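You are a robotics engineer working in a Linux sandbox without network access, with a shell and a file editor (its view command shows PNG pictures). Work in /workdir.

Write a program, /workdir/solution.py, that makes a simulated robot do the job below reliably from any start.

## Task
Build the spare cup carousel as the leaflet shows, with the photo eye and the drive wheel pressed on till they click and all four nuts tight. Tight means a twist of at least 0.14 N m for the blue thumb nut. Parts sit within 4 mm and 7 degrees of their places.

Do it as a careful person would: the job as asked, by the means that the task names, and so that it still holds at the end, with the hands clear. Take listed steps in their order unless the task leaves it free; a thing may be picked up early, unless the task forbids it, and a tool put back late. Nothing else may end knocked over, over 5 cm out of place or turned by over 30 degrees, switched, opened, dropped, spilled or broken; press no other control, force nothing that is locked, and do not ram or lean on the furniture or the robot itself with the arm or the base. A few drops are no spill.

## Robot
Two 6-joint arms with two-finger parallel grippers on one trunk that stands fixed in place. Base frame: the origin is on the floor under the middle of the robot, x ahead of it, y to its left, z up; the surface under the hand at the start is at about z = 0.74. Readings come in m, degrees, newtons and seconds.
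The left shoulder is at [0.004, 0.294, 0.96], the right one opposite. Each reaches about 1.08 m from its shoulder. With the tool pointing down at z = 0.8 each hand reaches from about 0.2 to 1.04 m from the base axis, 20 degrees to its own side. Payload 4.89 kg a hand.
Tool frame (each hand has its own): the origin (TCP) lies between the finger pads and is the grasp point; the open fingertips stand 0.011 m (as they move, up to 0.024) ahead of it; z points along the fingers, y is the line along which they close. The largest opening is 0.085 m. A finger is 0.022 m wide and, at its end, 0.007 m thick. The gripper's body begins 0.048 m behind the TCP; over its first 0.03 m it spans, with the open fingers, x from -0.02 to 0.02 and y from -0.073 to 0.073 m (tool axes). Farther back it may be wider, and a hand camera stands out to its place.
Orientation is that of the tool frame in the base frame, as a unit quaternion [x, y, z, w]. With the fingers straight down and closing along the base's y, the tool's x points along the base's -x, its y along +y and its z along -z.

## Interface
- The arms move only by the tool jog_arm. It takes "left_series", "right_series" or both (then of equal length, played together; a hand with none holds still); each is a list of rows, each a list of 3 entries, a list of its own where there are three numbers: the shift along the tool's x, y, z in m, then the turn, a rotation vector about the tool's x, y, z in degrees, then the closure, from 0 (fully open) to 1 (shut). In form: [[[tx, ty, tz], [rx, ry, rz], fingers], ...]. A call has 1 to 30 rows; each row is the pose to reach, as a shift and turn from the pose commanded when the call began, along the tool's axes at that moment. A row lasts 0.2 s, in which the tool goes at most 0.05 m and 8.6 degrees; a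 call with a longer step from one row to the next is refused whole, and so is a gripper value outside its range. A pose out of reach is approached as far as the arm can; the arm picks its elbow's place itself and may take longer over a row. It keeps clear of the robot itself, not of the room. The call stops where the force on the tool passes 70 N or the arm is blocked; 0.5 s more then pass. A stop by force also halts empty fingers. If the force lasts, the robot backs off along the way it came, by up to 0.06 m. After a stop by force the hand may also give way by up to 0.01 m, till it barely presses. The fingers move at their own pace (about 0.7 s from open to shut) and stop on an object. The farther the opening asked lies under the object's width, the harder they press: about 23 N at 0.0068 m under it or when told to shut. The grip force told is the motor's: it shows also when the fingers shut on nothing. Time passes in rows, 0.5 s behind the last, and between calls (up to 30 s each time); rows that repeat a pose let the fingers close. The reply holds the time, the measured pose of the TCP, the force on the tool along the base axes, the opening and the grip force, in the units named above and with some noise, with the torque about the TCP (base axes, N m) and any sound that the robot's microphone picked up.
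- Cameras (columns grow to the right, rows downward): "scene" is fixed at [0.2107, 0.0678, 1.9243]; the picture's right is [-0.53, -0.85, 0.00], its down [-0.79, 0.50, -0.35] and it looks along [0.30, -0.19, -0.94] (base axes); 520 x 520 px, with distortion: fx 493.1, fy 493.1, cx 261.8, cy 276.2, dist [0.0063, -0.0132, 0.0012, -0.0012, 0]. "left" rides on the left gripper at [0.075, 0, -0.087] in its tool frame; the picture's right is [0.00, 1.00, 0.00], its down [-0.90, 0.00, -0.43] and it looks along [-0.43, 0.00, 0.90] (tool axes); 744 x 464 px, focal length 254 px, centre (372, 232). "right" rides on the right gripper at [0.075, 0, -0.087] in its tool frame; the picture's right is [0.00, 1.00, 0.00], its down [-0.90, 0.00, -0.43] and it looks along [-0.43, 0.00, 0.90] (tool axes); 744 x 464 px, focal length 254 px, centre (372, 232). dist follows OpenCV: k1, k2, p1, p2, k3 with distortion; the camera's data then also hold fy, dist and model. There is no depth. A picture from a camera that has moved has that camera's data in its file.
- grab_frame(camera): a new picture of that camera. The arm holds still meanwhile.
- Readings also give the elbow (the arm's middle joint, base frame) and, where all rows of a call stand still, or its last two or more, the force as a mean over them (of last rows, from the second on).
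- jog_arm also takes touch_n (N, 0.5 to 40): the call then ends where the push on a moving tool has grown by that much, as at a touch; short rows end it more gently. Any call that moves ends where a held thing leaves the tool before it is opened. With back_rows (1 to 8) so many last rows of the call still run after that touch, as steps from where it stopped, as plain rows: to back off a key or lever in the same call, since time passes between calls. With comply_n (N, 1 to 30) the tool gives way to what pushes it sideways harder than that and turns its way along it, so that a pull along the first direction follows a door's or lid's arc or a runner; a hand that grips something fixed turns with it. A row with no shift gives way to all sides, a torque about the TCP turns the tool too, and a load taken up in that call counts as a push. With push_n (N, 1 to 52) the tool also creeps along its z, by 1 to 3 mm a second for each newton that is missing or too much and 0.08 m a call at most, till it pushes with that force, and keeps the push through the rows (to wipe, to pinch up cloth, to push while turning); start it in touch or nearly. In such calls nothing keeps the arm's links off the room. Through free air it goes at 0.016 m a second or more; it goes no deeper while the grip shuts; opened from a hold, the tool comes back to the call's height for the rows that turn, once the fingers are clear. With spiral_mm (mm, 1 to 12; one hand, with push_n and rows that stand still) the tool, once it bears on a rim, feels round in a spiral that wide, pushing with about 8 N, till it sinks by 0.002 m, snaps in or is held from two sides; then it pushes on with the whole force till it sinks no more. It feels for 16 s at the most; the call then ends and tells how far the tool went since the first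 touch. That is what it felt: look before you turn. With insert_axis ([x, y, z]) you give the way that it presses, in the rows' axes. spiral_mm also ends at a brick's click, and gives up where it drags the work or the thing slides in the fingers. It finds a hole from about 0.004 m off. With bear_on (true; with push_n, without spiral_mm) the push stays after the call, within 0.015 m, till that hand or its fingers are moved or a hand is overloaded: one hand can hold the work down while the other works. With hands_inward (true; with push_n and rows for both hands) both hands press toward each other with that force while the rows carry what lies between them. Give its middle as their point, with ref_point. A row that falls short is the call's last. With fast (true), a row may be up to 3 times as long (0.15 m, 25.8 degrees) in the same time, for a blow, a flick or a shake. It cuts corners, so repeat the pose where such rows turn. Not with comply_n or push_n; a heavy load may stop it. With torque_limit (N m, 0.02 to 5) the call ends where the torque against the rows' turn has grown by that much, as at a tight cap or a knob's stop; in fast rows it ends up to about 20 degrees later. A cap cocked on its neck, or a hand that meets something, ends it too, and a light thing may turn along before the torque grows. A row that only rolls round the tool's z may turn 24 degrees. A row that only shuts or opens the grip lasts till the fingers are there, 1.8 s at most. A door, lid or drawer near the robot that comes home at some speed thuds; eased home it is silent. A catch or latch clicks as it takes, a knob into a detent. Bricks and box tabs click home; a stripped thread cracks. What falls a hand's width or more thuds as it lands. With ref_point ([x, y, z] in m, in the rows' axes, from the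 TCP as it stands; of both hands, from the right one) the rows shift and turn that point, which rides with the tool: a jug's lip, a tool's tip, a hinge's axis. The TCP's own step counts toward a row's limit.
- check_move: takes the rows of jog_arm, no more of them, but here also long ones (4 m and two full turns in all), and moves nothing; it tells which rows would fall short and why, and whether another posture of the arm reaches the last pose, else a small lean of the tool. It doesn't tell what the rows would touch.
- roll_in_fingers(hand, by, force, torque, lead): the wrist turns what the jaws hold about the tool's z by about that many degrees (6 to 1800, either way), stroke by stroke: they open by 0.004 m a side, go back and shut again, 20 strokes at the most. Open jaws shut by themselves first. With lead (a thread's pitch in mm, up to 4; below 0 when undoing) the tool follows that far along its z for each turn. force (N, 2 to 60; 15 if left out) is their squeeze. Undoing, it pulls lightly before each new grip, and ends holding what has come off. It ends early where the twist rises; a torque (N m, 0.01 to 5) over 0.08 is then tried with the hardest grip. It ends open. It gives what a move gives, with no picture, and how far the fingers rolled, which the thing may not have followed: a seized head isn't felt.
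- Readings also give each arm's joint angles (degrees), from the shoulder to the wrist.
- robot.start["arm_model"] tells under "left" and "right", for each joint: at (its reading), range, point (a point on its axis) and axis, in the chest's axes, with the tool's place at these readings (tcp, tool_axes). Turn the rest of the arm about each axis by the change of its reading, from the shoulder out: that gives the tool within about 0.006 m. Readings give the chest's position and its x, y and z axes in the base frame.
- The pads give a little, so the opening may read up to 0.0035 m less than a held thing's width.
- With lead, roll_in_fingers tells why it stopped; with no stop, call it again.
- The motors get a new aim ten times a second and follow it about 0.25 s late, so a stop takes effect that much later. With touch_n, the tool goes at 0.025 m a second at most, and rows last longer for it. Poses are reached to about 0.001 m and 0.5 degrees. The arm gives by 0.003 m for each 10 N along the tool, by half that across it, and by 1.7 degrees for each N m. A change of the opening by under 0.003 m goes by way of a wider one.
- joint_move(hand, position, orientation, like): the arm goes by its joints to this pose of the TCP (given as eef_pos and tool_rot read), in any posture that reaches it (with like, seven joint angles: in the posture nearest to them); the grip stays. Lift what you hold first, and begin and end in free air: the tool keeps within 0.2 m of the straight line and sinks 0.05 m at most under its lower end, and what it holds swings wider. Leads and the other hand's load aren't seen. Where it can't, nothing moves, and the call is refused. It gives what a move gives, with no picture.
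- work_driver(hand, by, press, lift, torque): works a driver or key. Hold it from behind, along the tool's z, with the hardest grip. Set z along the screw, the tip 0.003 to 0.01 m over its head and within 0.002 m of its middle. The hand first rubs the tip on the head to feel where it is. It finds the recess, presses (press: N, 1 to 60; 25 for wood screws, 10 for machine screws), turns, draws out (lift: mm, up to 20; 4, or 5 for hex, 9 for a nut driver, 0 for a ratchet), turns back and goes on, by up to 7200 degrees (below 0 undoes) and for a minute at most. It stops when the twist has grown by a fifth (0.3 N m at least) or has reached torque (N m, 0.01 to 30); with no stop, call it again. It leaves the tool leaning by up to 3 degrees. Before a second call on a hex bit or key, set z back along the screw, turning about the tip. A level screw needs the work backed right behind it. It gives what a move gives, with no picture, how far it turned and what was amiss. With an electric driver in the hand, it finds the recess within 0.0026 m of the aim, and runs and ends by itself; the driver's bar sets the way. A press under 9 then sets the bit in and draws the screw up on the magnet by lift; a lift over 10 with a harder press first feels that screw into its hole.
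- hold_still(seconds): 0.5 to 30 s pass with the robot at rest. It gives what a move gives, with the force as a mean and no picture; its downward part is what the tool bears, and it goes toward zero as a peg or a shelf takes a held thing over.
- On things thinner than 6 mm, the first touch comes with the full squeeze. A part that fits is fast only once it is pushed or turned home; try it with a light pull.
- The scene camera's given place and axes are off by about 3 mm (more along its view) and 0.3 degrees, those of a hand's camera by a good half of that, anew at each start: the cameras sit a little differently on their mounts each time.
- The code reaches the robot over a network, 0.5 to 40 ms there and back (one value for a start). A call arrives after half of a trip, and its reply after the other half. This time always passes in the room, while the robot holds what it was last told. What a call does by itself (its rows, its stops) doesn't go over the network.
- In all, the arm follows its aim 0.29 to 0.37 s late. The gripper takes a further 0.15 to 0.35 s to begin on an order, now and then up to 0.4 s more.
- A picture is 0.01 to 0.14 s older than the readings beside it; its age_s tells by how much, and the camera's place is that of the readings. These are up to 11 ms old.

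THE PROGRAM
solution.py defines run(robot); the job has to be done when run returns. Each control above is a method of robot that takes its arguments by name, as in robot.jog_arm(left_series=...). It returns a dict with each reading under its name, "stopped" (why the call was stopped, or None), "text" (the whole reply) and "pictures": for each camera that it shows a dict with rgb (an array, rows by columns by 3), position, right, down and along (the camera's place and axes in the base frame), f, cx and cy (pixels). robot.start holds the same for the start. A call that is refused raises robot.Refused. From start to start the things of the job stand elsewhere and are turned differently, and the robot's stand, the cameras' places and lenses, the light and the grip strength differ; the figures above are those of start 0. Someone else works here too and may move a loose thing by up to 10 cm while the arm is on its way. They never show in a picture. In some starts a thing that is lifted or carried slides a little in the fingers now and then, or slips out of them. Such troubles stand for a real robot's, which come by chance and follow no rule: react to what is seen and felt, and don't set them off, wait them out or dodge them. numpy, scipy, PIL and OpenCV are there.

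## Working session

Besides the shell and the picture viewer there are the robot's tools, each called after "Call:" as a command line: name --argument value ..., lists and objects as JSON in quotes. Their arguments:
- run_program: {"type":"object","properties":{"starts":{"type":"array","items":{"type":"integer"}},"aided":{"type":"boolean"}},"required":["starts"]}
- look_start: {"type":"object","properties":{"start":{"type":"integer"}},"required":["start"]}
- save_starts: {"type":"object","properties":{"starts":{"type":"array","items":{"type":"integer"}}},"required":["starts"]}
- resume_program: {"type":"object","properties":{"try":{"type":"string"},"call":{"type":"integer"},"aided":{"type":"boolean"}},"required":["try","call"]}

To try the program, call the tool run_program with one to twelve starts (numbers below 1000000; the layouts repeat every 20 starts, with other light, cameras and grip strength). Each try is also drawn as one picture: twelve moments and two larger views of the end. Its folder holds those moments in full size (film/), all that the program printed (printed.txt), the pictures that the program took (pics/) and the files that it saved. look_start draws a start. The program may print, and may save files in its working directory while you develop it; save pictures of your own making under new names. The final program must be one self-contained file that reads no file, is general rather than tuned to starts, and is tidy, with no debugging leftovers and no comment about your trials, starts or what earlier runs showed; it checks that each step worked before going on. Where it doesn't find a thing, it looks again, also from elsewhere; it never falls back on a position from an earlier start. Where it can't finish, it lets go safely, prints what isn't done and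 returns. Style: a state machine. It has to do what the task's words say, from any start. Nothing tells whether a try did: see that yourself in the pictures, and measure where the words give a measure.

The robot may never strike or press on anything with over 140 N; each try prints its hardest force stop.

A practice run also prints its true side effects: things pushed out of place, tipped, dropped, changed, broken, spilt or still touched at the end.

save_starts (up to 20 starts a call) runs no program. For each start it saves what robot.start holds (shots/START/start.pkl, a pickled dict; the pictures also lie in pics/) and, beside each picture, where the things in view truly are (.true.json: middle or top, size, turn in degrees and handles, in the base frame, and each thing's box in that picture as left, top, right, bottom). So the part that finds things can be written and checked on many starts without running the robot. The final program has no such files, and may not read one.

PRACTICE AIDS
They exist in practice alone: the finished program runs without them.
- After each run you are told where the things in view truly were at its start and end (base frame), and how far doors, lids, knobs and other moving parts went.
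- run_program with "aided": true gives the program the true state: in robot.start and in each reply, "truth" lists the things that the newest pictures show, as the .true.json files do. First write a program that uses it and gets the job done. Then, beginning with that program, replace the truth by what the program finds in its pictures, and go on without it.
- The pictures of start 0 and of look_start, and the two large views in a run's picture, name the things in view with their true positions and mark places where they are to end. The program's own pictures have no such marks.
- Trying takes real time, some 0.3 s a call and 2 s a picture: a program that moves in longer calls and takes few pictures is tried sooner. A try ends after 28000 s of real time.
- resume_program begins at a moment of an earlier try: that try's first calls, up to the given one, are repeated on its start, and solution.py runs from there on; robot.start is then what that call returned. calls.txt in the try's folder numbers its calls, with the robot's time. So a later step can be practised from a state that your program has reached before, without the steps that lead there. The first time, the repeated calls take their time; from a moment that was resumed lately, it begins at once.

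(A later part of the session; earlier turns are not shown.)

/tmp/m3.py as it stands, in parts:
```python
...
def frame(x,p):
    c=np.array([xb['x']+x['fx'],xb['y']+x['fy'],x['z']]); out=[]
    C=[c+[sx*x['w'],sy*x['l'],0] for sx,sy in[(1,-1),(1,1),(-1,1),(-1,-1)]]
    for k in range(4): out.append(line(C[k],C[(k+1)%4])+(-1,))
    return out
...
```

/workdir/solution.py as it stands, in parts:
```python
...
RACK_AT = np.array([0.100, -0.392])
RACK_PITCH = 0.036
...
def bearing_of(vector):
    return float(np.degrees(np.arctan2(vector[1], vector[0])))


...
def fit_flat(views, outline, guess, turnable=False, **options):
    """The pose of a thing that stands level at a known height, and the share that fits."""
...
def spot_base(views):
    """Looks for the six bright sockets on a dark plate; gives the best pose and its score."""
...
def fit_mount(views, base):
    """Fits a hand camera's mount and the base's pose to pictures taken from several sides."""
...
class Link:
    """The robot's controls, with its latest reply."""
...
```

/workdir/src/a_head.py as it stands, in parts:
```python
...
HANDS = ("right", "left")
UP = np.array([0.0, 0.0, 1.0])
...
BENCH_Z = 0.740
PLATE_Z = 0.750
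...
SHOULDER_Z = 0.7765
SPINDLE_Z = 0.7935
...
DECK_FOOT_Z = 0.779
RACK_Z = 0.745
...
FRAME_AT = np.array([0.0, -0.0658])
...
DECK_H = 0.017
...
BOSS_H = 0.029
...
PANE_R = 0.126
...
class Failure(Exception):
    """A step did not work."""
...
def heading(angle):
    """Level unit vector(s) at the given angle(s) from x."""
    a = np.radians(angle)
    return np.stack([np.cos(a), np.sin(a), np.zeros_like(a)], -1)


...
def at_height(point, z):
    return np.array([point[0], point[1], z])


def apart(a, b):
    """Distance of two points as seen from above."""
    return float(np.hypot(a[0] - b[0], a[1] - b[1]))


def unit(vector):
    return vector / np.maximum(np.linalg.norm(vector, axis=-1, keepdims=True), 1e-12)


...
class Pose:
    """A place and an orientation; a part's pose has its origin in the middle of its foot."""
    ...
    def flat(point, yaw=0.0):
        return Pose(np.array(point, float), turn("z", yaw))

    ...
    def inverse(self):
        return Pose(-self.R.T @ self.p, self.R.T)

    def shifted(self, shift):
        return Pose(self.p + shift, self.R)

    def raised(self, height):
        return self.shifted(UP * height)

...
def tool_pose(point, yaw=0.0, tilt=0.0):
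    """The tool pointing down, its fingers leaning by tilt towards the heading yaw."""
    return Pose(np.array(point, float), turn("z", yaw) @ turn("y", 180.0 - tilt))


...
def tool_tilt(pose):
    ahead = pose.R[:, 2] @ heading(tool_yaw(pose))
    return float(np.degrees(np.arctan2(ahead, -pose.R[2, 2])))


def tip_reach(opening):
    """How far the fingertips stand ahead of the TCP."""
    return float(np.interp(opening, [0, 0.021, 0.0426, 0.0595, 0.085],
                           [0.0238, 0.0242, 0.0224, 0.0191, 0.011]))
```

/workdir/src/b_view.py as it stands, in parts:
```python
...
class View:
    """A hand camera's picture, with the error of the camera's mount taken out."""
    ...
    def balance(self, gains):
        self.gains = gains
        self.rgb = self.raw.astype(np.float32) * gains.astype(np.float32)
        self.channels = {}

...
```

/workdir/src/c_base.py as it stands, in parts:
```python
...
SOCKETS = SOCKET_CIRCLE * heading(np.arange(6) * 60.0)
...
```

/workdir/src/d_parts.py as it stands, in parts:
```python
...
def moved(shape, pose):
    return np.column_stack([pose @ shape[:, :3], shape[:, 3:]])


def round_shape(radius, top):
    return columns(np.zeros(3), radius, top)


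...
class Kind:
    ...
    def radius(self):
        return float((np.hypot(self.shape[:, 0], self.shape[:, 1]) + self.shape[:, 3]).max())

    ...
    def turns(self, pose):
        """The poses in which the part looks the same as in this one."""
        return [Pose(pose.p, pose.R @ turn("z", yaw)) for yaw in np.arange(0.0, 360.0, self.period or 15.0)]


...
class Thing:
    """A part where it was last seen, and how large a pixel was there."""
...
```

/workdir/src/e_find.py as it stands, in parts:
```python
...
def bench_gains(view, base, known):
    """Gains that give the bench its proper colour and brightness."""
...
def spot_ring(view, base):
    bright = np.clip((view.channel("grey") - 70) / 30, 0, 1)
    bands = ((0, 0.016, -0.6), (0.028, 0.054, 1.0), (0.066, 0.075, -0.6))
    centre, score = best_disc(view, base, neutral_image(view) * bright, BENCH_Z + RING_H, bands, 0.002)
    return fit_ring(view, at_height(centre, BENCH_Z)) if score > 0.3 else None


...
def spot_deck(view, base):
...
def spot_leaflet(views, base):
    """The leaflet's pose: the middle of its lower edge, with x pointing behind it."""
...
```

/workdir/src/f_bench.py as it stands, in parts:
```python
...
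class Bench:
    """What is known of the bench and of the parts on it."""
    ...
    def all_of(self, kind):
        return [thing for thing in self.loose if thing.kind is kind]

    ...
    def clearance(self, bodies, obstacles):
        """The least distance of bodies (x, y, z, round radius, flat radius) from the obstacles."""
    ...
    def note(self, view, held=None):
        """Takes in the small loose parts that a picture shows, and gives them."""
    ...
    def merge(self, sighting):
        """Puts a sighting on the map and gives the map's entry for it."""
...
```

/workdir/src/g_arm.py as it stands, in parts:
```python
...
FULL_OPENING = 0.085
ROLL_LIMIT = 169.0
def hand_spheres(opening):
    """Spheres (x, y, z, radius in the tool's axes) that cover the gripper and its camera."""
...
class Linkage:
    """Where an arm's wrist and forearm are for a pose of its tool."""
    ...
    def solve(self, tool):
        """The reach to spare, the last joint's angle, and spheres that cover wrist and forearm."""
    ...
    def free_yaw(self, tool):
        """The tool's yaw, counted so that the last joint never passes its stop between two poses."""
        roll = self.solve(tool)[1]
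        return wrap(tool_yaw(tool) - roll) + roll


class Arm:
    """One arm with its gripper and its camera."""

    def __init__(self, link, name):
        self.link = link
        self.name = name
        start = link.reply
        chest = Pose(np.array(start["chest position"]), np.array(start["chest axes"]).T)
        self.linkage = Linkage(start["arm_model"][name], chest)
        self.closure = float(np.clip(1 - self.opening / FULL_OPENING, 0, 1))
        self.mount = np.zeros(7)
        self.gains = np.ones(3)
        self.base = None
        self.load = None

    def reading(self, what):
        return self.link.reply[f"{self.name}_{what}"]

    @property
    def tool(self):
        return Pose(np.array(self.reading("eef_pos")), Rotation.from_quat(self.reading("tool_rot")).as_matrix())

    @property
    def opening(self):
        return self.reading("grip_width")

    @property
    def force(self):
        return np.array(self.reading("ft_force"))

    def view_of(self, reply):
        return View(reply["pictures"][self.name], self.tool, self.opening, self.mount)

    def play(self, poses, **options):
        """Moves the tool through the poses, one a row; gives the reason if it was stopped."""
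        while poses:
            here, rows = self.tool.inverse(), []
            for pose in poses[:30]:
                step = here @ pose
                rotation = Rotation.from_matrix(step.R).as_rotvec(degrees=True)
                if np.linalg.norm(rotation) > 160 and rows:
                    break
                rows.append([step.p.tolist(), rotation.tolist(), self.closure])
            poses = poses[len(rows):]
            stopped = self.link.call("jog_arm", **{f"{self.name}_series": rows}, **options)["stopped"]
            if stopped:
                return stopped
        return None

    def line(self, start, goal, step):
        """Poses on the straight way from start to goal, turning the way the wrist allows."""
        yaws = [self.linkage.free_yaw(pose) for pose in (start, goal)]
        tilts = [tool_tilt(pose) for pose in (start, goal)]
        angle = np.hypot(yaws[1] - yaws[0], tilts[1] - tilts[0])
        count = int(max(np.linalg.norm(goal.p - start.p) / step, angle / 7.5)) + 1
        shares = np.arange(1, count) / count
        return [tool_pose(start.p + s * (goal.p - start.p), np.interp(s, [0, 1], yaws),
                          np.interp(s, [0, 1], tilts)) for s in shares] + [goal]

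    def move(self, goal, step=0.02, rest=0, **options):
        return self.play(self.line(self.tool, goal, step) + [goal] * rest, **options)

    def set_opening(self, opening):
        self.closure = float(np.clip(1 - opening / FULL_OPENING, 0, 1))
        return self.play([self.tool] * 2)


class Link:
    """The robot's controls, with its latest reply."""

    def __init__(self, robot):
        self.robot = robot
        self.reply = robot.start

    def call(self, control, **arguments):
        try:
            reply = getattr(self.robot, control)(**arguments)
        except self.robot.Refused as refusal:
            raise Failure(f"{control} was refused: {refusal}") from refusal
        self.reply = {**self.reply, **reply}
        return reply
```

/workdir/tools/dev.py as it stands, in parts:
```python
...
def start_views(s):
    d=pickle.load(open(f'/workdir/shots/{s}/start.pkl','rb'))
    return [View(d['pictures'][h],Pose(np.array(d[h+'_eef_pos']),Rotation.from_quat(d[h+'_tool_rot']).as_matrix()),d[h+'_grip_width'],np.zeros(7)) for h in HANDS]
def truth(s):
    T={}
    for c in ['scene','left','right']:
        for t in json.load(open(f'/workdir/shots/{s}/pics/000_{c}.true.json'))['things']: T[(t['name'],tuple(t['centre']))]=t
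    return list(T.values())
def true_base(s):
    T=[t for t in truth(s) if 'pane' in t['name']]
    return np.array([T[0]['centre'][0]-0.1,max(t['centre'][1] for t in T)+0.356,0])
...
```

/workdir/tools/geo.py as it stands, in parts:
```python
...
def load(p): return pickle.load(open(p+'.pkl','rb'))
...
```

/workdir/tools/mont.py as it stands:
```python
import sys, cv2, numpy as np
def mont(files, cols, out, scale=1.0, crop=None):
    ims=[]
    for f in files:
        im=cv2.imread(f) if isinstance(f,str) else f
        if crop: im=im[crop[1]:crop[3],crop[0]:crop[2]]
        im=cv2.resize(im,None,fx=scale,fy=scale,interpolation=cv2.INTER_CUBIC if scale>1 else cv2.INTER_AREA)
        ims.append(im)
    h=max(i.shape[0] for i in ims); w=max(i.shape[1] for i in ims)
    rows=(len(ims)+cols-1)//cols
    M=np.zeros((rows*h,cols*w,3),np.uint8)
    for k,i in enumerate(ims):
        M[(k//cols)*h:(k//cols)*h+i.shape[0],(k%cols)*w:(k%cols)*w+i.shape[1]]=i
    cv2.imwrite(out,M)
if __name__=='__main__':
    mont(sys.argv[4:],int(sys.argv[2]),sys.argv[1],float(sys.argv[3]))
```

```bash
cd /workdir; python3 - <<'E'
s=open('src/g_arm.py').read()
a=s.index('class Arm:'); b=s.index('class Link:')
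new='''class Arm:
    """One arm with its gripper and its camera.  Its load is a Thing posed in the tool's frame."""

    def __init__(self, link, name):
        self.link = link
        self.name = name
        start = link.reply
        chest = Pose(np.array(start["chest position"]), np.array(start["chest axes"]).T)
        self.linkage = Linkage(start["arm_model"][name], chest)
        self.closure = float(np.clip(1 - self.opening / FULL_OPENING, 0, 1))
        self.park = tool_pose([0.40, np.sign(self.linkage.root[1]) * 0.52, 1.05])
        self.mount = np.zeros(7)
        self.gains = None
        self.base = None
        self.load = None

    def reading(self, what):
        return self.link.reply[f"{self.name}_{what}"]

    @property
    def tool(self):
        return Pose(np.array(self.reading("eef_pos")), Rotation.from_quat(self.reading("tool_rot")).as_matrix())

    @property
    def opening(self):
        return self.reading("grip_width")

    @property
    def force(self):
        return np.array(self.reading("ft_force"))

    @property
    def held(self):
        """The load, posed in the base frame."""
        return self.load and Thing(self.load.kind, self.tool @ self.load.pose)

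    def view_of(self, reply):
        return View(reply["pictures"][self.name], self.tool, self.opening, self.mount)

    def take_picture(self):
        return self.view_of(self.link.call("grab_frame", camera=self.name))

    def reaches(self, tool):
        spare, roll, _ = self.linkage.solve(tool)
        return spare >= 0 and abs(roll) <= ROLL_LIMIT

    def within_reach(self, tool):
        """The pose, drawn toward the shoulder as far as it has to be."""
        inward = unit(at_height(self.linkage.root - tool.p, 0.0))
        for _ in range(40):
            if self.linkage.solve(tool)[0] >= 0:
                break
            tool = tool.shifted(0.005 * inward)
        return tool

    def bodies(self, tool, opening, load=None):
        """What may run into something, as rows of x, y, z, round radius and flat radius."""
        spheres = np.vstack([moved(hand_spheres(opening), tool), self.linkage.solve(tool)[2]])
        bodies = np.column_stack([spheres, np.zeros(len(spheres))])
        if load is None:
            return bodies
        foot = moved(load.kind.shape * [1, 1, 0, 1], tool @ load.pose)
        return np.vstack([bodies, np.insert(foot, 3, 0.0, axis=1)])

    def play(self, poses, **options):
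        """Moves the tool through the poses, one a row; gives the reason if it was stopped."""
        while poses:
            here, rows = self.tool.inverse(), []
            for pose in poses[:30]:
                step = here @ pose
                rotation = Rotation.from_matrix(step.R).as_rotvec(degrees=True)
                if np.linalg.norm(rotation) > 160 and rows:
                    break
                rows.append([step.p.tolist(), rotation.tolist(), self.closure])
            poses = poses[len(rows):]
            stopped = self.link.call("jog_arm", **{f"{self.name}_series": rows}, **options)["stopped"]
            if stopped:
                return stopped
        return None

    def line(self, start, goal, step):
        """Poses on the straight way from start to goal, turning the way the wrist allows."""
        yaws = [self.linkage.free_yaw(pose) for pose in (start, goal)]
        tilts = [tool_tilt(pose) for pose in (start, goal)]
        angle = np.hypot(yaws[1] - yaws[0], tilts[1] - tilts[0])
        count = int(max(np.linalg.norm(goal.p - start.p) / step, angle / 7.0)) + 1
        shares = np.arange(1, count) / count
        return [tool_pose(start.p + s * (goal.p - start.p), np.interp(s, [0, 1], yaws),
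                          np.interp(s, [0, 1], tilts)) for s in shares] + [goal]

    def move(self, goal, step=0.02, rest=0, **options):
        return self.play(self.line(self.tool, goal, step) + [goal] * rest, **options)

    def settle(self, goal):
        """Takes out what is left of the way to the goal."""
        for _ in range(4):
            miss = self.tool.inverse() @ goal
            if np.linalg.norm(miss.p) < 0.0003 and Rotation.from_matrix(miss.R).magnitude() < 0.003:
                break
            if self.move(goal, 0.005, rest=1):
                raise Failure(f"the {self.name} hand was stopped")

    def route(self, goal, bench):
        """The way up, across and down to the goal, at the lowest height that is clear."""
        start, obstacles = self.tool, bench.obstacles()
        swing = abs(self.linkage.free_yaw(goal) - self.linkage.free_yaw(start))
        margin = min(0.002 + 0.15 * apart(start.p, goal.p) + 0.0003 * swing, 0.018)
        unseen = np.vstack([obstacles, moved(round_shape(5.0, BENCH_Z + ROLLER.height), bench.base)])

        def room(pose, among):
            return bench.clearance(self.bodies(pose, self.opening, self.load), among)

        least = [min(room(pose, obstacles) - 0.002, 0.004) for pose in (start, goal)]
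        for height in np.arange(max(start.p[2], goal.p[2]), 1.25, 0.015):
            over = [self.within_reach(Pose(at_height(pose.p, height), pose.R)) for pose in (start, goal)]
            up, down = self.line(start, over[0], 0.02), self.line(over[1], goal, 0.02)
            across = self.line(over[0], over[1], 0.03)
            if (all(room(pose, unseen if margin > 0.01 else obstacles) > margin for pose in over + across)
                    and all(room(pose, obstacles) > least[0] for pose in up)
                    and all(room(pose, obstacles) > least[1] for pose in down)):
                return up + over[:1] + across + over[1:] + down
        raise Failure(f"the {self.name} arm has no clear way")

    def travel(self, goal, bench):
        stopped = self.play(self.route(goal, bench))
        if stopped:
            raise Failure(f"the {self.name} arm was stopped on its way: {stopped}")

    def set_opening(self, opening):
        self.closure = float(np.clip(1 - opening / FULL_OPENING, 0, 1))
        return self.play([self.tool] * 2)


'''
open('src/g_arm.py','w').write(s[:a]+new+s[b:])
E
cat > src/h_plan.py <<'E'


# ---------------------------------------------------------------- choosing a grip

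HOVER = 0.035
TILTS = (0.0, 12.0, -12.0, 24.0, -24.0, 36.0, -36.0)

# An arm takes a part from the pose source to the pose target; grip is the tool's pose on the part.
Move = namedtuple("Move", "cost arm grip source target")


def open_width(kind):
    return kind.width + (0.012 if kind is PANE else 0.018)


def pose_cost(bench, obstacles, arm, kind, tool):
    """How awkward a pose of the tool on a part is; infinite if it can't be taken."""
    if not (arm.reaches(tool) and arm.reaches(tool.raised(HOVER + 0.025))):
        return np.inf
    bodies = arm.bodies(tool, open_width(kind))
    low = bodies[:, 2] - bodies[:, 3] < (tool @ [0, 0, tip_reach(open_width(kind))])[2] + 0.002
    tall = obstacles[obstacles[:, 2] > bodies[low, 2].min() - 0.003]
    room = bench.clearance(bodies, tall) if len(tall) else 0.05
    if room < 0.001:
        return np.inf
    spare, roll, _ = arm.linkage.solve(tool)
    return 0.008 / min(room, 0.03) + (roll / 200) ** 2 + 0.5 * (spare < 0.015)


def best_turn(bench, obstacles, arm, kind, pose, grip):
    """The least cost of gripping a part that has this pose, and the like pose that it goes with."""
    return min(((pose_cost(bench, obstacles, arm, kind, turned @ grip), turned) for turned in kind.turns(pose)),
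               key=lambda option: option[0])


def plan_move(bench, arms, thing, target, tilts=TILTS):
    """The best way for one of the arms to take a thing to the target; None if there is none."""
    kind, obstacles = thing.kind, bench.obstacles(without=[thing])
    best = Move(np.inf, None, None, None, None)
    for tilt in tilts:
        for order, arm in enumerate(arms):
            for yaw in kind.yaws:
                cost, grip = abs(tilt) / 10 + 0.7 * order, kind.grip(yaw, tilt)
                if cost < best.cost:
                    pick_cost, source = best_turn(bench, obstacles, arm, kind, thing.pose, grip)
                    cost += pick_cost
                if cost < best.cost:
                    place_cost, turned = best_turn(bench, obstacles, arm, kind, target, grip)
                    cost += place_cost
                if cost < best.cost:
                    best = Move(cost, arm, grip, source, turned)
    return best if best.arm else None
E
cat > /tmp/t5.py <<'E'
exec(open('/workdir/tools/dev.py').read())
class L: pass
K={'roller':ROLLER,'bearing':BEARING,'eye':EYE,'wheel':WHEEL,'nut':NUT,'motor':MOTOR,'deck':DECK,'ring':RING,'pane':PANE}
for s in range(20):
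    d=pickle.load(open(f'/workdir/shots/{s}/start.pkl','rb')); l=L(); l.reply=d
    arms=[Arm(l,h) for h in HANDS]
    V=start_views(s); base=Pose.flat(true_base(s)); B=Bench(base)
    for v in V: v.balance(bench_gains(v,base,None))
    B.leaflet=spot_leaflet(V,base)[0]
    for t in truth(s):
        k=K[t['name'].split()[-1]]; c=np.array(t['centre'])
        if k is PANE: B.loose.append(Thing(k,Pose.flat([c[0],c[1]-0.008,RACK_Z],-90)))
        else: B.loose.append(Thing(k,Pose.flat(at_height(c,BENCH_Z),(t['yaw']+90*(k is DECK))*(k.period>0))))
    P=[(ROLLER,Pose.flat(p+UP*PLATE_Z)) for p in SOCKETS]+[(BEARING,Pose.flat(UP*SHOULDER_Z)),(EYE,Pose.flat(UP*SPINDLE_Z)),(MOTOR,Pose.flat([*FRAME_AT,PLATE_Z],-90)),
      (WHEEL,Pose.flat([0,-0.0528,0.772])),(DECK,Pose.flat(UP*DECK_FOOT_Z)),(RING,Pose.flat(UP*(DECK_FOOT_Z+DECK_H))),(NUT,Pose.flat(STUDS[0]+UP*(DECK_FOOT_Z+BOSS_H)))]
    P+=[(PANE,Pose.flat(PANE_R*heading(a)+UP*(DECK_FOOT_Z+DECK_H),a)) for a in (60.,0.,-60.)]
    out=[]; t0=time.time()
    for k,p in P:
        tg=base@p
        M=[(plan_move(B,arms,t,tg,(0.,) if k is NUT else TILTS),t) for t in B.all_of(k)]
        ok=[m for m in M if m[0]]
        if ok:
            m,t=min(ok,key=lambda m:m[0].cost); out.append(f'{k.name.split()[-1][:2]}:{m.arm.name[0]}{tool_tilt(m.grip):.0f}/{m.cost:.1f}')
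        elif M: t=M[0][1]; out.append(f'{k.name.split()[-1][:2]}:NONE')
        else: continue
        B.loose.remove(t); B.fitted.append(Thing(k,tg))
    print(s,' '.join(out),f'{time.time()-t0:.0f}s')
E
python3 /tmp/t5.py
```

```text
0 ro:r0/0.5 ro:r0/0.5 ro:r0/0.6 ro:r0/0.6 ro:r0/0.5 ro:r0/1.7 be:r0/0.6 ey:r0/0.9 mo:r0/1.6 wh:r0/1.1 de:l0/1.8 ri:NONE nu:r0/0.8 pa:r0/3.5 pa:r0/3.2 pa:r0/0.5 1s
1 ro:r0/0.5 ro:r0/0.5 ro:r0/0.5 ro:r0/0.5 ro:r0/0.5 ro:r0/1.0 be:r0/0.7 ey:r0/1.0 mo:r0/1.2 wh:r0/0.7 de:l0/1.6 ri:NONE nu:r0/0.8 pa:r0/3.4 pa:r0/3.2 pa:r0/0.5 1s
2 ro:l0/1.2 ro:l0/1.3 ro:r0/0.5 ro:r0/0.6 ro:r0/0.6 ro:r0/0.6 be:r0/0.6 ey:r0/0.9 mo:r0/1.0 wh:r0/0.7 de:l0/1.8 ri:NONE nu:r0/1.3 pa:NONE pa:NONE pa:r0/0.5 2s
3 ro:r0/0.5 ro:r0/0.5 ro:r0/0.5 ro:r0/0.5 ro:r0/0.6 ro:r12/1.9 be:r0/0.6 ey:r0/0.9 mo:r0/0.9 wh:r0/0.7 de:l0/1.6 ri:NONE nu:r0/0.8 pa:r0/3.5 pa:r0/3.2 pa:r0/0.5 1s
4 ro:r0/0.5 ro:r0/0.5 ro:r0/0.5 ro:r0/0.5 ro:r0/0.6 ro:r0/0.8 be:r0/1.5 ey:r0/0.9 mo:NONE wh:r0/0.8 de:l0/1.6 ri:NONE nu:r0/0.8 pa:r0/3.4 pa:r0/3.2 pa:r0/0.5 1s
5 ro:r0/0.5 ro:l0/1.3 ro:r0/0.5 ro:r0/0.5 ro:r0/0.5 ro:r0/0.5 be:r0/0.9 ey:r0/1.0 mo:r0/0.9 wh:r0/0.7 de:l0/1.7 ri:NONE nu:r0/0.8 pa:NONE pa:r12/4.2 pa:r0/0.5 1s
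6 ro:r0/0.5 ro:r0/0.5 ro:r0/0.5 ro:r0/0.6 ro:r0/0.7 ro:r0/1.6 be:r0/0.6 ey:r0/0.9 mo:r0/1.1 wh:r0/0.7 de:r0/1.0 ri:NONE nu:r0/0.8 pa:r0/3.5 pa:r0/3.2 pa:r0/0.5 1s
7 ro:r0/0.5 ro:r0/0.5 ro:r0/0.5 ro:r0/0.5 ro:r12/2.0 ro:r12/2.6 be:r0/0.7 ey:r0/1.3 mo:r0/1.1 wh:r0/0.8 de:l0/1.6 ri:NONE nu:r0/0.9 pa:r0/3.5 pa:r0/3.2 pa:r0/0.5 2s
8 ro:r0/0.5 ro:r0/0.5 ro:r0/0.5 ro:r0/0.5 ro:r0/0.6 ro:r0/1.0 be:r0/0.7 ey:r0/0.9 mo:r0/0.9 wh:r0/0.7 de:l0/1.6 ri:NONE nu:r0/0.8 pa:r0/3.5 pa:r0/3.2 pa:r0/0.5 1s
9 ro:r0/0.5 ro:r0/0.5 ro:r0/0.5 ro:r0/0.5 ro:r0/0.6 ro:r0/1.2 be:r0/0.6 ey:r0/0.9 mo:r0/1.2 wh:r0/0.7 de:r0/1.5 ri:NONE nu:r0/0.8 pa:r0/3.5 pa:r0/3.2 pa:r0/0.5 1s
10 ro:r0/0.5 ro:r0/0.5 ro:r0/0.5 ro:r0/0.5 ro:r0/0.6 ro:r24/3.3 be:r0/0.6 ey:r0/0.9 mo:r0/0.9 wh:r0/0.7 de:l0/1.7 ri:NONE nu:r0/1.6 pa:r-24/7.2 pa:r12/4.2 pa:r0/0.5 1s
11 ro:r0/0.5 ro:r0/0.5 ro:r0/0.5 ro:r0/0.5 ro:r0/0.5 ro:r0/0.6 be:r0/0.6 ey:r0/1.0 mo:r0/1.2 wh:r0/0.8 de:l0/1.7 ri:NONE nu:r0/0.8 pa:l0/4.5 pa:r0/0.6 pa:r0/0.5 1s
12 ro:r0/0.5 ro:r0/0.5 ro:r0/0.5 ro:r0/0.5 ro:r0/0.7 ro:r0/0.5 be:r0/0.6 ey:r0/0.9 mo:r0/1.2 wh:r12/1.9 de:l0/1.7 ri:NONE nu:r0/0.8 pa:r-24/7.2 pa:r12/4.2 pa:r0/0.5 1s
13 ro:r0/0.5 ro:r0/0.5 ro:r0/0.5 ro:r0/0.5 ro:r0/0.5 ro:r0/0.6 be:r0/0.6 ey:r0/0.9 mo:r0/1.1 wh:r0/1.0 de:l0/1.7 ri:NONE nu:NONE pa:r0/3.5 pa:r0/3.2 pa:r0/0.5 1s
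14 ro:r0/0.5 ro:r0/0.5 ro:r0/0.5 ro:r0/0.7 ro:r0/0.5 ro:r0/1.9 be:r0/0.6 ey:r0/0.9 mo:NONE wh:r0/0.7 de:l0/1.6 ri:NONE nu:r0/0.9 pa:r-24/7.2 pa:r12/4.2 pa:r0/0.5 1s
15 ro:r0/0.5 ro:r0/0.5 ro:r0/0.5 ro:r0/0.6 ro:r0/0.6 ro:r0/1.0 be:r0/0.6 ey:r0/0.9 mo:r0/1.0 wh:r0/0.7 de:l0/1.8 ri:NONE nu:r0/0.8 pa:r0/3.4 pa:r0/3.2 pa:r0/0.5 1s
16 ro:r0/0.5 ro:r0/0.5 ro:r0/0.5 ro:r0/0.5 ro:r0/0.6 ro:r0/0.5 be:r0/0.9 ey:r0/0.9 mo:r0/1.1 wh:r0/0.7 de:l0/1.7 ri:NONE nu:r0/0.8 pa:r0/3.5 pa:r0/3.2 pa:r0/0.5 1s
17 ro:r0/0.5 ro:r0/0.5 ro:r0/0.5 ro:r0/0.5 ro:r0/0.5 ro:r0/0.9 be:r0/0.7 ey:r0/0.9 mo:r0/1.0 wh:r0/1.0 de:r0/1.3 ri:NONE nu:r0/1.1 pa:r0/3.5 pa:r0/3.2 pa:r0/0.5 1s
18 ro:l0/1.2 ro:l0/1.3 ro:r0/1.0 ro:r0/0.5 ro:r0/0.6 ro:r0/0.6 be:r0/0.6 ey:r0/0.9 mo:r0/1.2 wh:r0/2.6 de:l0/1.7 ri:NONE nu:l0/1.5 pa:NONE pa:NONE pa:r0/0.5 2s
19 ro:l0/1.2 ro:l0/1.3 ro:l0/1.2 ro:r0/0.5 ro:r0/0.8 ro:r24/3.3 be:l0/1.4 ey:r12/2.1 mo:r0/1.1 wh:r0/0.7 de:l0/1.7 ri:NONE nu:NONE pa:NONE pa:NONE pa:r12/1.7 2s
```

```bash
cd /workdir; cat > tools/hooks.py <<'E'


# ================================================================ DEV HOOKS
import pickle, io, base64, time as _time
_LOG = open('log.txt', 'w')
_N = [CALL0 if 'CALL0' in globals() else 0]
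def log(*a):
    print(*[np.round(x, 4) if isinstance(x, np.ndarray) else (round(x, 4) if isinstance(x, float) else x) for x in a], file=_LOG); _LOG.flush()
def mm(x): return np.round(np.asarray(x, float) * 1000, 1)
_call = Link.call
def _logged(self, control, **k):
    try:
        r = _call(self, control, **k)
    except Failure as f:
        log('REFUSED', control, str(f)[:300]); raise
    _N[0] += 1
    h = k.get('hand') or k.get('camera') or ('left' if 'left_series' in k else 'right')
    o = {a: b for a, b in k.items() if not a.endswith('series') and a not in ('hand', 'camera')}
    if control != 'grab_frame':
        rows = k.get(h + '_series', [])
        R = self.reply
        extra = [l for l in r['text'].split('\n') if not l.startswith(('left_', 'right_', 'time_s', 'chest'))]
        log(f"  #{_N[0]} {R['time_s']:.0f}s {control[:4]} {h[0]} n{len(rows)} {o or ''} p{mm(R[h+'_eef_pos'])} F{np.round(R[h+'_ft_force'],1)} T{np.round(R[h+'_ft_torque'],2)} w{R[h+'_grip_width']*1000:.1f} g{R[h+'_gripper_force']:.0f}", ' | '.join(extra)[:400])
    self.last_n = _N[0]
    return r
Link.call = _logged
def save_view(v, name, arm):
    ok, b = cv2.imencode('.png', v.raw)
    held = arm.load and (arm.load.kind.name, arm.load.pose.p, arm.load.pose.R)
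    pickle.dump(dict(png=b, given=(v.given.p, v.given.R), f=v.given_f, centre=v.centre, tool=(v.tool.p, v.tool.R), opening=v.opening,
                     mount=arm.mount, held=held, base=arm.base and (arm.base.p, arm.base.R), **({'gains': arm.gains} if arm.gains is not None else {})), open(name + '.pkl', 'wb'))
_pic = Arm.take_picture
def _pic2(self):
    v = _pic(self); save_view(v, f'v{_N[0]:03d}', self); log(f'  #{_N[0]} PIC {self.name}'); return v
Arm.take_picture = _pic2
class _P(pickle.Pickler):
    def persistent_id(self, o):
        if isinstance(o, Link): return 'LINK'
        if isinstance(o, (Kind, type)) or type(o).__name__ == 'Place':
            for n, v in globals().items():
                if v is o: return n
            if type(o).__name__ == 'Place': return ('PLACE', [p is o for p in PLACES].index(True))
        return None
def dump_state(job, tag):
    f = io.BytesIO(); _P(f).dump(job.__dict__); open(f'state_{_N[0]:03d}_{tag}.bin', 'wb').write(f.getvalue())
def load_state(robot, blob):
    link = Link(robot)
    class U(pickle.Unpickler):
        def persistent_load(self, n):
            return link if n == 'LINK' else PLACES[n[1]] if isinstance(n, tuple) else globals()[n]
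    job = Job.__new__(Job); job.__dict__.update(U(io.BytesIO(base64.b64decode(blob))).load())
    return job
E
cat > tools/dbuild.sh <<'E'
#!/bin/bash
# dbuild.sh main.py [state.bin]   -> dev build with hooks
cd /workdir; cat src/[a-y]_*.py > solution.py
if [ -n "$2" ]; then python3 - "$2" >> solution.py <<'P'
import sys,base64,re
print("\nSTATE=%r\nCALL0=%d\nSTATE_TAG=%r"%(base64.b64encode(open(sys.argv[1],'rb').read()).decode(),int(re.search(r'state_(\d+)',sys.argv[1]).group(1)),re.search(r'state_\d+_(\w+)',sys.argv[1]).group(1)))
P
fi
cat tools/hooks.py "$1" >> solution.py; python3 -m py_compile solution.py && wc -l solution.py
E
chmod +x tools/dbuild.sh
cat > src/j_job.py <<'E'


# ---------------------------------------------------------------- the job

@dataclass(eq=False)
class Place:
    """Where a part belongs, on the base or on the deck, and how far above that it meets its mate."""
    kind: Kind
    pose: Pose
    entry: float
    on_deck: bool = False


PLACES = []

# Poses to look over the bench from: hand, offset from the spindle, height, yaw and tilt.
SURVEY = (("right", (0.0, -0.40), 1.0, 0.0, -12.0), ("right", (0.20, -0.42), 1.0, 0.0, -8.0),
          ("left", (0.0, 0.33), 1.0, 0.0, -12.0))


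class Job:
    def __init__(self, robot):
        self.link = Link(robot)
        self.arms = [Arm(self.link, name) for name in HANDS]
        self.arm = self.arms[0]
        self.bench = None

    def look(self):
        arm = self.arm
        view = arm.take_picture()
        view.balance(bench_gains(view, self.bench.base, arm.gains))
        arm.gains = view.gains
        return view, self.bench.note(view, arm.held)

    def use(self, arm):
        for other in self.arms:
            if other is not arm and np.linalg.norm(other.tool.p - other.park.p) > 0.02:
                other.travel(other.park, self.bench)
        self.arm = arm

    def find_base(self):
        views = [arm.view_of(self.link.reply) for arm in self.arms]
        base, score = spot_base(views)
        base, share = fit_flat(views, base_outline, base, True, least=15)
        self.bench = Bench(base)
        for arm, view in zip(self.arms, views):
            arm.gains = bench_gains(view, base, bench_gains(view, base, None))
            view.balance(arm.gains)
        self.bench.leaflet = spot_leaflet(views, base)[0]
        for view in views:
            self.bench.note(view)
        for k in (-1, 0, 1):
            self.bench.loose.append(Thing(PANE, base @ Pose.flat([RACK_AT[0], RACK_AT[1] + k * RACK_PITCH - 0.008, RACK_Z], -90.0), 1.0))

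    def calibrate(self, arm):
        self.use(arm)
        base, views = self.bench.base, []
        for yaw, z in ((-100.0, 0.90), (0.0, 0.96), (100.0, 0.90)):
            outward = unit(at_height(base.p - arm.linkage.root, 0.0))
            arm.travel(arm.within_reach(tool_pose(at_height(base.p - 0.02 * outward, z), bearing_of(outward) + yaw)), self.bench)
            views.append(arm.take_picture())
        arm.mount, arm.base, share = fit_mount(views, base)
        for view in views:
            view.balance(bench_gains(view, base, arm.gains))
            self.bench.note(view)
        return share
E
cat > /tmp/m1.py <<'E'
def show(job):
    for t in job.bench.loose: log('   ',t.kind.name,mm(t.pose.p),round(t.pose.yaw),mm(t.blur))
def run(robot):
    job=Job(robot); job.find_base(); B=job.bench
    for arm in job.arms[::-1]:
        job.use(arm)
        for h,d,z,yaw,tilt in SURVEY:
            if h==arm.name:
                arm.travel(arm.within_reach(tool_pose(B.base@[*d,z],yaw,tilt)),B); v,_=job.look()
                t=spot_deck(v,B.base) if h=='left' else spot_ring(v,B.base)
                if t: B.merge(t)
        log('cal',job.calibrate(arm),mm(arm.mount),mm(arm.base.p),arm.base.yaw)
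    B.base=job.arms[0].base
    show(job); dump_state(job,'cal')
    for k in range(2):
        target=job.arm.base@Pose.flat(SOCKETS[k]+UP*PLATE_Z)
        m,t=min(((plan_move(B,job.arms[:1],t,target),t) for t in B.all_of(ROLLER)),key=lambda x:x[0].cost if x[0] else 99)
        arm=m.arm; arm.set_opening(open_width(ROLLER))
        arm.travel((m.source@m.grip).raised(0.045),B)
        log('before',mm(t.pose.p)); v,seen=job.look(); log('after',mm(t.pose.p),t in seen)
        g=Pose(t.pose.p,m.source.R)@m.grip
        arm.settle(g.raised(0.03)); log('err',mm(arm.tool.p-g.raised(0.03).p))
        arm.move(g,0.005,touch_n=5); log('err',mm(arm.tool.p-g.p)); arm.settle(g); log('err',mm(arm.tool.p-g.p))
        arm.take_picture()
        arm.set_opening(0); arm.take_picture()
        B.loose.remove(t); arm.load=Thing(ROLLER,arm.tool.inverse()@Pose(t.pose.p,m.source.R))
        over=(m.target@arm.load.pose.inverse()).raised(0.024)
        arm.travel(over,B); arm.settle(over); arm.take_picture()
        s=arm.move(over.raised(-0.028),0.002,touch_n=6); log('depth',mm(arm.held.pose.p-target.p))
        arm.set_opening(open_width(ROLLER)); arm.load=None; B.fitted.append(Thing(ROLLER,target))
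        arm.move(arm.tool.raised(0.045),0.01); arm.take_picture()
        dump_state(job,'r%d'%k)
E
tools/dbuild.sh /tmp/m1.py
```

```text
1277 solution.py
```

Call:
run_program --starts '[7]'

```text
start 7: the program ran to its end; ended at 123 s after 70 calls; force stops 0; side effects: none; picture: runs/008_start7/film.png
truly, at the start (base frame, m): yellow ball roller middle [0.438, -0.123, 0.76], turned -127.0 degrees; yellow ball roller middle [0.591, -0.468, 0.76], turned -122.0 degrees; yellow ball roller middle [0.442, -0.258, 0.76], turned 102.0 degrees; yellow ball roller middle [0.445, -0.392, 0.76], turned 169.0 degrees; yellow ball roller middle [0.8, -0.418, 0.76], turned 19.0 degrees; yellow ball roller middle [0.489, -0.535, 0.76], turned -68.0 degrees; ball bearing middle [0.532, -0.356, 0.747], turned 101.0 degrees; green gear motor middle [0.514, -0.272, 0.757], turned -83.0 degrees; carousel deck middle [0.621, 0.351, 0.758], turned -80.0 degrees; hub ring middle [0.697, -0.256, 0.746], turned 78.0 degrees; curved drum pane middle [0.695, -0.382, 0.825], turned 0.0 degrees; curved drum pane middle [0.695, -0.418, 0.825], turned 0.0 degrees; curved drum pane middle [0.695, -0.454, 0.825], turned 0.0 degrees; red photo eye middle [0.427, -0.065, 0.747], turned -5.0 degrees; orange drive wheel middle [0.474, -0.187, 0.747], turned 59.0 degrees; blue thumb nut middle [0.531, -0.202, 0.747], turned -98.0 degrees
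truly, at the end (base frame, m): yellow ball roller middle [0.438, -0.123, 0.76], turned -127.0 degrees; yellow ball roller middle [0.591, -0.468, 0.76], turned -122.0 degrees; yellow ball roller middle [0.442, -0.258, 0.76], turned 102.0 degrees; yellow ball roller middle [0.71, -0.026, 0.772], turned -162.0 degrees; yellow ball roller middle [0.8, -0.418, 0.76], turned 19.0 degrees; yellow ball roller middle [0.652, 0.074, 0.772], turned -4.0 degrees; green gear motor middle [0.514, -0.272, 0.757], turned -83.0 degrees; carousel deck middle [0.621, 0.351, 0.758], turned -80.0 degrees; hub ring middle [0.697, -0.256, 0.746], turned 78.0 degrees; curved drum pane middle [0.695, -0.382, 0.825], turned 0.0 degrees; curved drum pane middle [0.695, -0.418, 0.825], turned 0.0 degrees; curved drum pane middle [0.695, -0.454, 0.825], turned 0.0 degrees; red photo eye middle [0.427, -0.065, 0.747], turned -5.0 degrees; orange drive wheel middle [0.474, -0.187, 0.747], turned 59.0 degrees; blue thumb nut middle [0.531, -0.202, 0.747], turned -98.0 degrees; blue thumb nut middle [0.421, 0.143, 0.747], turned 19.0 degrees
```

```bash
cd /workdir; cat runs/008_start7/log.txt | cut -c1-260
```

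```text
  #1 3s jog_ r n10  p[ 399.7 -519.7 1049.7] F[ 0.3 -0.7  0. ] T[0.03 0.   0.03] w85.1 g0 right joints allow a turn about the tool's z of: [210.0, -130.0]
  #2 7s jog_ l n16  p[594.3 304.6 999.9] F[ 0.2  0.4 -0.4] T[0.05 0.02 0.03] w85.2 g0 left joints allow a turn about the tool's z of: [170.0, -170.0]
  #3 PIC left
  #4 14s jog_ l n29  p[579.6 -13.9 900.6] F[0.2 0.9 0.7] T[-0.01  0.    0.01] w85.2 g0 left joints allow a turn about the tool's z of: [60.0, -280.0]
  #5 PIC left
  #6 19s jog_ l n21  p[579.2 -13.  959.4] F[-0.1  0.2 -0.3] T[0.01 0.   0.04] w85.2 g0 left joints allow a turn about the tool's z of: [160.0, -180.0]
  #7 PIC left
  #8 23s jog_ l n21  p[579.2 -12.8 899.1] F[-0.1  0.8 -0.1] T[ 0.02 -0.01  0.02] w85.2 g0 left joints allow a turn about the tool's z of: [260.0, -80.0]
  #9 PIC left
cal 0.996 [ 0.6 -0.  -1.5 -1.8  1.5 -0.8 -3.6] [594.6 -25.5   0. ] 0.0459
  #10 30s jog_ l n30  p[ 398.6  520.2 1050.7] F[-0.2  0.4  0.2] T[-0.01 -0.01  0.  ] w85.2 g0 left joints allow a turn about the tool's z of: [130.0, -210.0]
  #11 34s jog_ r n14  p[ 594.7 -427.2 1000.6] F[ 0.6  0.1 -0.6] T[ 0.02 -0.02  0.02] w85.1 g0 right joints allow a turn about the tool's z of: [180.0, -160.0]
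  #12 PIC right
  #13 37s jog_ r n11  p[ 793.9 -445.2  999. ] F[-0.1  0.1 -0.1] T[-0.01  0.01  0.02] w85.1 g0 right joints allow a turn about the tool's z of: [180.0, -160.0]
  #14 PIC right
  #15 42s jog_ r n24  p[579.4 -37.8 899.9] F[-0.2  0.4 -0.4] T[ 0.03 -0.02  0.03] w85.1 g0 right joints allow a turn about the tool's z of: [80.0, -260.0]
  #16 PIC right
  #17 48s jog_ r n22  p[578.8 -38.4 960.3] F[-0.9 -0.2 -0.7] T[-0.01  0.    0.  ] w85.1 g0 right joints allow a turn about the tool's z of: [180.0, -160.0]
  #18 PIC right
  #19 53s jog_ r n22  p[578.  -37.3 900.1] F[-1.4 -0.2  0.6] T[ 0.02  0.01 -0.03] w85.1 g0 right joints allow a turn about the tool's z of: [280.0, -60.0]
  #20 PIC right
cal 1.0 [-0.6 -1.7  1.4  0.8 -0.6 -0.1 -2.3] [595.  -26.8   0. ] 0.1301
    ball roller [ 589.7 -471.   740. ] 0 1.7
    ball roller [ 440.2 -261.8  740. ] 0 0.9
    ball roller [ 435.9 -124.7  740. ] 0 1.1
    drive wheel [ 473.8 -188.6  740. ] 0 1.0
    photo eye [427.1 -66.9 740. ] 0 1.0
    thumb nut [ 530.6 -203.9  740. ] 0 0.9
    bearing [ 533.9 -356.   740. ] 0 1.4
    thumb nut [ 438.5 -464.8  740. ] 0 1.3
    gear motor [ 515.8 -271.5  740. ] -83 1.4
    ball roller [ 800.2 -420.5  740. ] 0 2.0
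    ball roller [ 443.7 -396.9  740. ] 0 1.5
    thumb nut [719.  131.9 740. ] 0 1.0
    thumb nut [419.9 141.6 740. ] 0 1.4
    drum pane [ 694.9 -461.9  745. ] -90 1000.0
    drum pane [ 694.8 -425.9  745. ] -90 1000.0
    drum pane [ 694.8 -389.9  745. ] -90 1000.0
    deck [620.2 349.5 740. ] 10 1.5
    ball roller [ 490.2 -537.6  740. ] 0 1.3
    hub ring [ 698.  -255.5  740. ] 78 1.3
  #21 55s jog_ r n2  p[578.1 -37.3 900.3] F[ 0.2  0.2 -0.2] T[-0.04 -0.01 -0.03] w41.5 g0 right joints allow a turn about the tool's z of: [280.0, -60.0]
  #22 61s jog_ r n29  p[ 444.8 -397.5  826.7] F[-0.1  0.6  0.1] T[-0.04  0.    0.02] w41.5 g0 right joints allow a turn about the tool's z of: [170.0, -170.0]
before [ 443.7 -396.9  740. ]
  #23 PIC right
after [ 446.7 -392.9  740. ] True
  #24 63s jog_ r n5  p[ 445.9 -393.2  811.9] F[ 0.  -0.3  0.4] T[0.03 0.   0.  ] w41.5 g0 right joints allow a turn about the tool's z of: [170.0, -170.0]
  #25 64s jog_ r n2  p[ 447.  -392.6  812. ] F[ 0.1 -0.7  0.3] T[-0.01  0.    0.03] w41.5 g0 right joints allow a turn about the tool's z of: [170.0, -170.0]
  #26 65s jog_ r n2  p[ 447.  -392.5  812. ] F[-1.   0.2  0.5] T[-0.02  0.02 -0.02] w41.5 g0 right joints allow a turn about the tool's z of: [170.0, -170.0]
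  #27 66s jog_ r n2  p[ 446.8 -393.4  811.8] F[-0.1 -0.6  0. ] T[-0.02  0.04 -0.01] w41.5 g0 right joints allow a turn about the tool's z of: [170.0, -170.0]
err [ 0.1 -0.5 -0.2]
  #28 68s jog_ r n6 {'touch_n': 5} p[ 446.1 -392.8  782.6] F[ 0.2 -0.4  0.4] T[ 0.02 -0.01  0.02] w41.5 g0 right joints allow a turn about the tool's z of: [170.0, -170.0]
err [-0.6  0.1  0.6]
  #29 69s jog_ r n2  p[ 447.4 -392.8  781.4] F[ 0.1  0.4 -0.5] T[0.02 0.03 0.  ] w41.5 g0 right joints allow a turn about the tool's z of: [170.0, -170.0]
  #30 70s jog_ r n2  p[ 446.6 -391.9  782.4] F[ 0.3 -0.9  0.3] T[0.02 0.01 0.  ] w41.5 g0 right joints allow a turn about the tool's z of: [170.0, -170.0]
  #31 71s jog_ r n2  p[ 447.  -393.3  781.4] F[-0.6  0.1  0.2] T[ 0.02  0.01 -0.03] w41.5 g0 right joints allow a turn about the tool's z of: [170.0, -170.0]
  #32 72s jog_ r n2  p[ 447.1 -393.5  782.5] F[0.3 0.  1. ] T[0.   0.01 0.  ] w41.5 g0 right joints allow a turn about the tool's z of: [170.0, -170.0]
err [ 0.4 -0.6  0.5]
  #33 PIC right
  #34 74s jog_ r n2  p[ 446.3 -392.7  782.6] F[-0.1  0.6 -0.7] T[ 0.03 -0.03 -0.01] w24.1 g44 right joints allow a turn about the tool's z of: [170.0, -170.0]
  #35 PIC right
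  #36 79s jog_ r n24  p[708.7 -27.  816.1] F[-0.3 -0.2 -0.4] T[-0.01 -0.03 -0.02] w24.1 g44 right joints allow a turn about the tool's z of: [170.0, -180.0]
  #37 80s jog_ r n2  p[710.  -26.6 816.8] F[-0.4 -0.9  0.3] T[ 0.    0.03 -0.01] w24.1 g44 right joints allow a turn about the tool's z of: [170.0, -180.0]
  #38 81s jog_ r n2  p[709.8 -26.4 816.8] F[ 0.5  0.3 -0.8] T[-0.03 -0.02  0.01] w24.1 g44 right joints allow a turn about the tool's z of: [170.0, -180.0]
  #39 82s jog_ r n2  p[709.7 -26.4 816.7] F[ 0.  -0.3 -0.5] T[ 0.    0.04 -0.01] w24.1 g44 right joints allow a turn about the tool's z of: [160.0, -180.0]
  #40 PIC right
  #41 84s jog_ r n15 {'touch_n': 6} p[710.2 -26.5 807.1] F[1.5 0.5 0.4] T[ 0.02 -0.09 -0.02] w24.1 g44 right joints allow a turn about the tool's z of: [160.0, -180.0] | stopped in row 9 (right hand): the force on the tool changed by as much as was asked; the 
depth [ 1.   0.2 14.5]
  #42 86s jog_ r n2  p[710.1 -26.6 806.9] F[ 0.1 -0.3 -0.2] T[ 0.02  0.02 -0.03] w42.4 g0 right joints allow a turn about the tool's z of: [160.0, -180.0]
  #43 87s jog_ r n5  p[710.  -26.6 852. ] F[-0.3  1.1 -0.5] T[ 0.01 -0.01  0.02] w42.4 g0 right joints allow a turn about the tool's z of: [160.0, -180.0]
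  #44 PIC right
  #45 88s jog_ r n2  p[710.  -26.7 851.6] F[-0.1  1.2  0.2] T[-0.01  0.01  0.  ] w42.4 g0 right joints allow a turn about the tool's z of: [160.0, -180.0]
  #46 94s jog_ r n24  p[ 487.8 -537.6  827.1] F[-0.9  0.4  1.2] T[-0.01 -0.01  0.01] w42.4 g0 right joints allow a turn about the tool's z of: [170.0, -170.0]
before [ 490.2 -537.6  740. ]
  #47 PIC right
after [ 490.8 -536.6  740. ] True
  #48 96s jog_ r n5  p[ 491.5 -535.2  812.1] F[ 0.2 -0.7  0. ] T[-0.01  0.    0.01] w42.4 g0 right joints allow a turn about the tool's z of: [170.0, -170.0]
  #49 97s jog_ r n2  p[ 490.3 -537.2  812.4] F[ 0.8  0.4 -0.1] T[0.   0.02 0.04] w42.4 g0 right joints allow a turn about the tool's z of: [170.0, -170.0]
  #50 98s jog_ r n2  p[ 492.  -536.6  811.5] F[ 0.7  0.4 -0.1] T[ 0.02 -0.04  0.01] w42.4 g0 right joints allow a turn about the tool's z of: [170.0, -170.0]
  #51 99s jog_ r n2  p[ 490.2 -536.9  812.4] F[0.1 0.1 0.2] T[ 0.01 -0.02  0.  ] w42.4 g0 right joints allow a turn about the tool's z of: [170.0, -170.0]
err [-0.6 -0.3  0.4]
  #52 101s jog_ r n7 {'touch_n': 5} p[ 490.7 -535.8  781.9] F[ 0.2  0.1 -0.3] T[0.02 0.03 0.  ] w42.4 g0 right joints allow a turn about the tool's z of: [170.0, -170.0]
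err [-0.1  0.8 -0. ]
  #53 102s jog_ r n2  p[ 491.1 -537.5  782.1] F[ 0.   0.4 -0.3] T[0.   0.01 0.03] w42.4 g0 right joints allow a turn about the tool's z of: [170.0, -170.0]
  #54 103s jog_ r n2  p[ 491.4 -536.3  782. ] F[ 0.3  0.8 -0.7] T[-0.05  0.03  0.06] w42.4 g0 right joints allow a turn about the tool's z of: [170.0, -170.0]
  #55 104s jog_ r n2  p[ 490.3 -536.8  782.2] F[0.5 0.6 0.4] T[0.03 0.02 0.01] w42.4 g0 right joints allow a turn about the tool's z of: [170.0, -170.0]
  #56 105s jog_ r n2  p[ 490.7 -535.9  781. ] F[0.  0.2 0.1] T[0.01 0.05 0.02] w42.4 g0 right joints allow a turn about the tool's z of: [170.0, -170.0]
err [-0.1  0.7 -1. ]
  #57 PIC right
  #58 106s jog_ r n2  p[ 491.1 -536.3  781.2] F[ 0.1 -0.1  0.2] T[0.02 0.02 0.  ] w23.4 g44 right joints allow a turn about the tool's z of: [170.0, -170.0]
  #59 PIC right
  #60 113s jog_ r n30  p[651.5  73.6 830.6] F[ 0.1  0.1 -0.2] T[0.02 0.01 0.01] w23.4 g44 right joints allow a turn about the tool's z of: [170.0, -170.0]
  #61 114s jog_ r n1  p[652.8  72.8 814.8] F[ 0.2  1.  -0.8] T[-0.07  0.05  0.01] w23.4 g44 right joints allow a turn about the tool's z of: [170.0, -170.0]
  #62 115s jog_ r n2  p[651.8  73.3 814.6] F[-0.9 -0.1 -0.4] T[-0.04  0.03  0.01] w23.4 g44 right joints allow a turn about the tool's z of: [170.0, -170.0]
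  #63 116s jog_ r n2  p[652.3  74.1 815.6] F[0.  0.1 0.1] T[ 0.   -0.03  0.02] w23.4 g44 right joints allow a turn about the tool's z of: [170.0, -170.0]
  #64 117s jog_ r n2  p[652.5  72.9 815.4] F[-0.1  0.3 -0.2] T[-0.03  0.01  0.01] w23.4 g44 right joints allow a turn about the tool's z of: [170.0, -170.0]
  #65 118s jog_ r n2  p[651.7  73.  815.1] F[ 0.2 -0.2 -0.1] T[-0.01  0.    0.  ] w23.4 g44 right joints allow a turn about the tool's z of: [170.0, -170.0]
  #66 PIC right
  #67 120s jog_ r n14 {'touch_n': 6} p[653.5  74.2 804.4] F[ 1.1  0.6 -1.4] T[ 0.01 -0.04  0.04] w23.4 g44 right joints allow a turn about the tool's z of: [170.0, -170.0] | stopped in row 9 (right hand): the force on the tool changed by as much as was asked; 
depth [ 1.4  0.7 13.2]
  #68 121s jog_ r n2  p[652.2  73.8 804.8] F[-0.3  0.6  0.6] T[ 0.   -0.01  0.  ] w42.5 g0 right joints allow a turn about the tool's z of: [170.0, -170.0]
  #69 123s jog_ r n5  p[652.1  73.7 849.6] F[ 0.4  0.4 -0.5] T[ 0.01 -0.03  0.01] w42.5 g0 right joints allow a turn about the tool's z of: [170.0, -170.0]
  #70 PIC right
```

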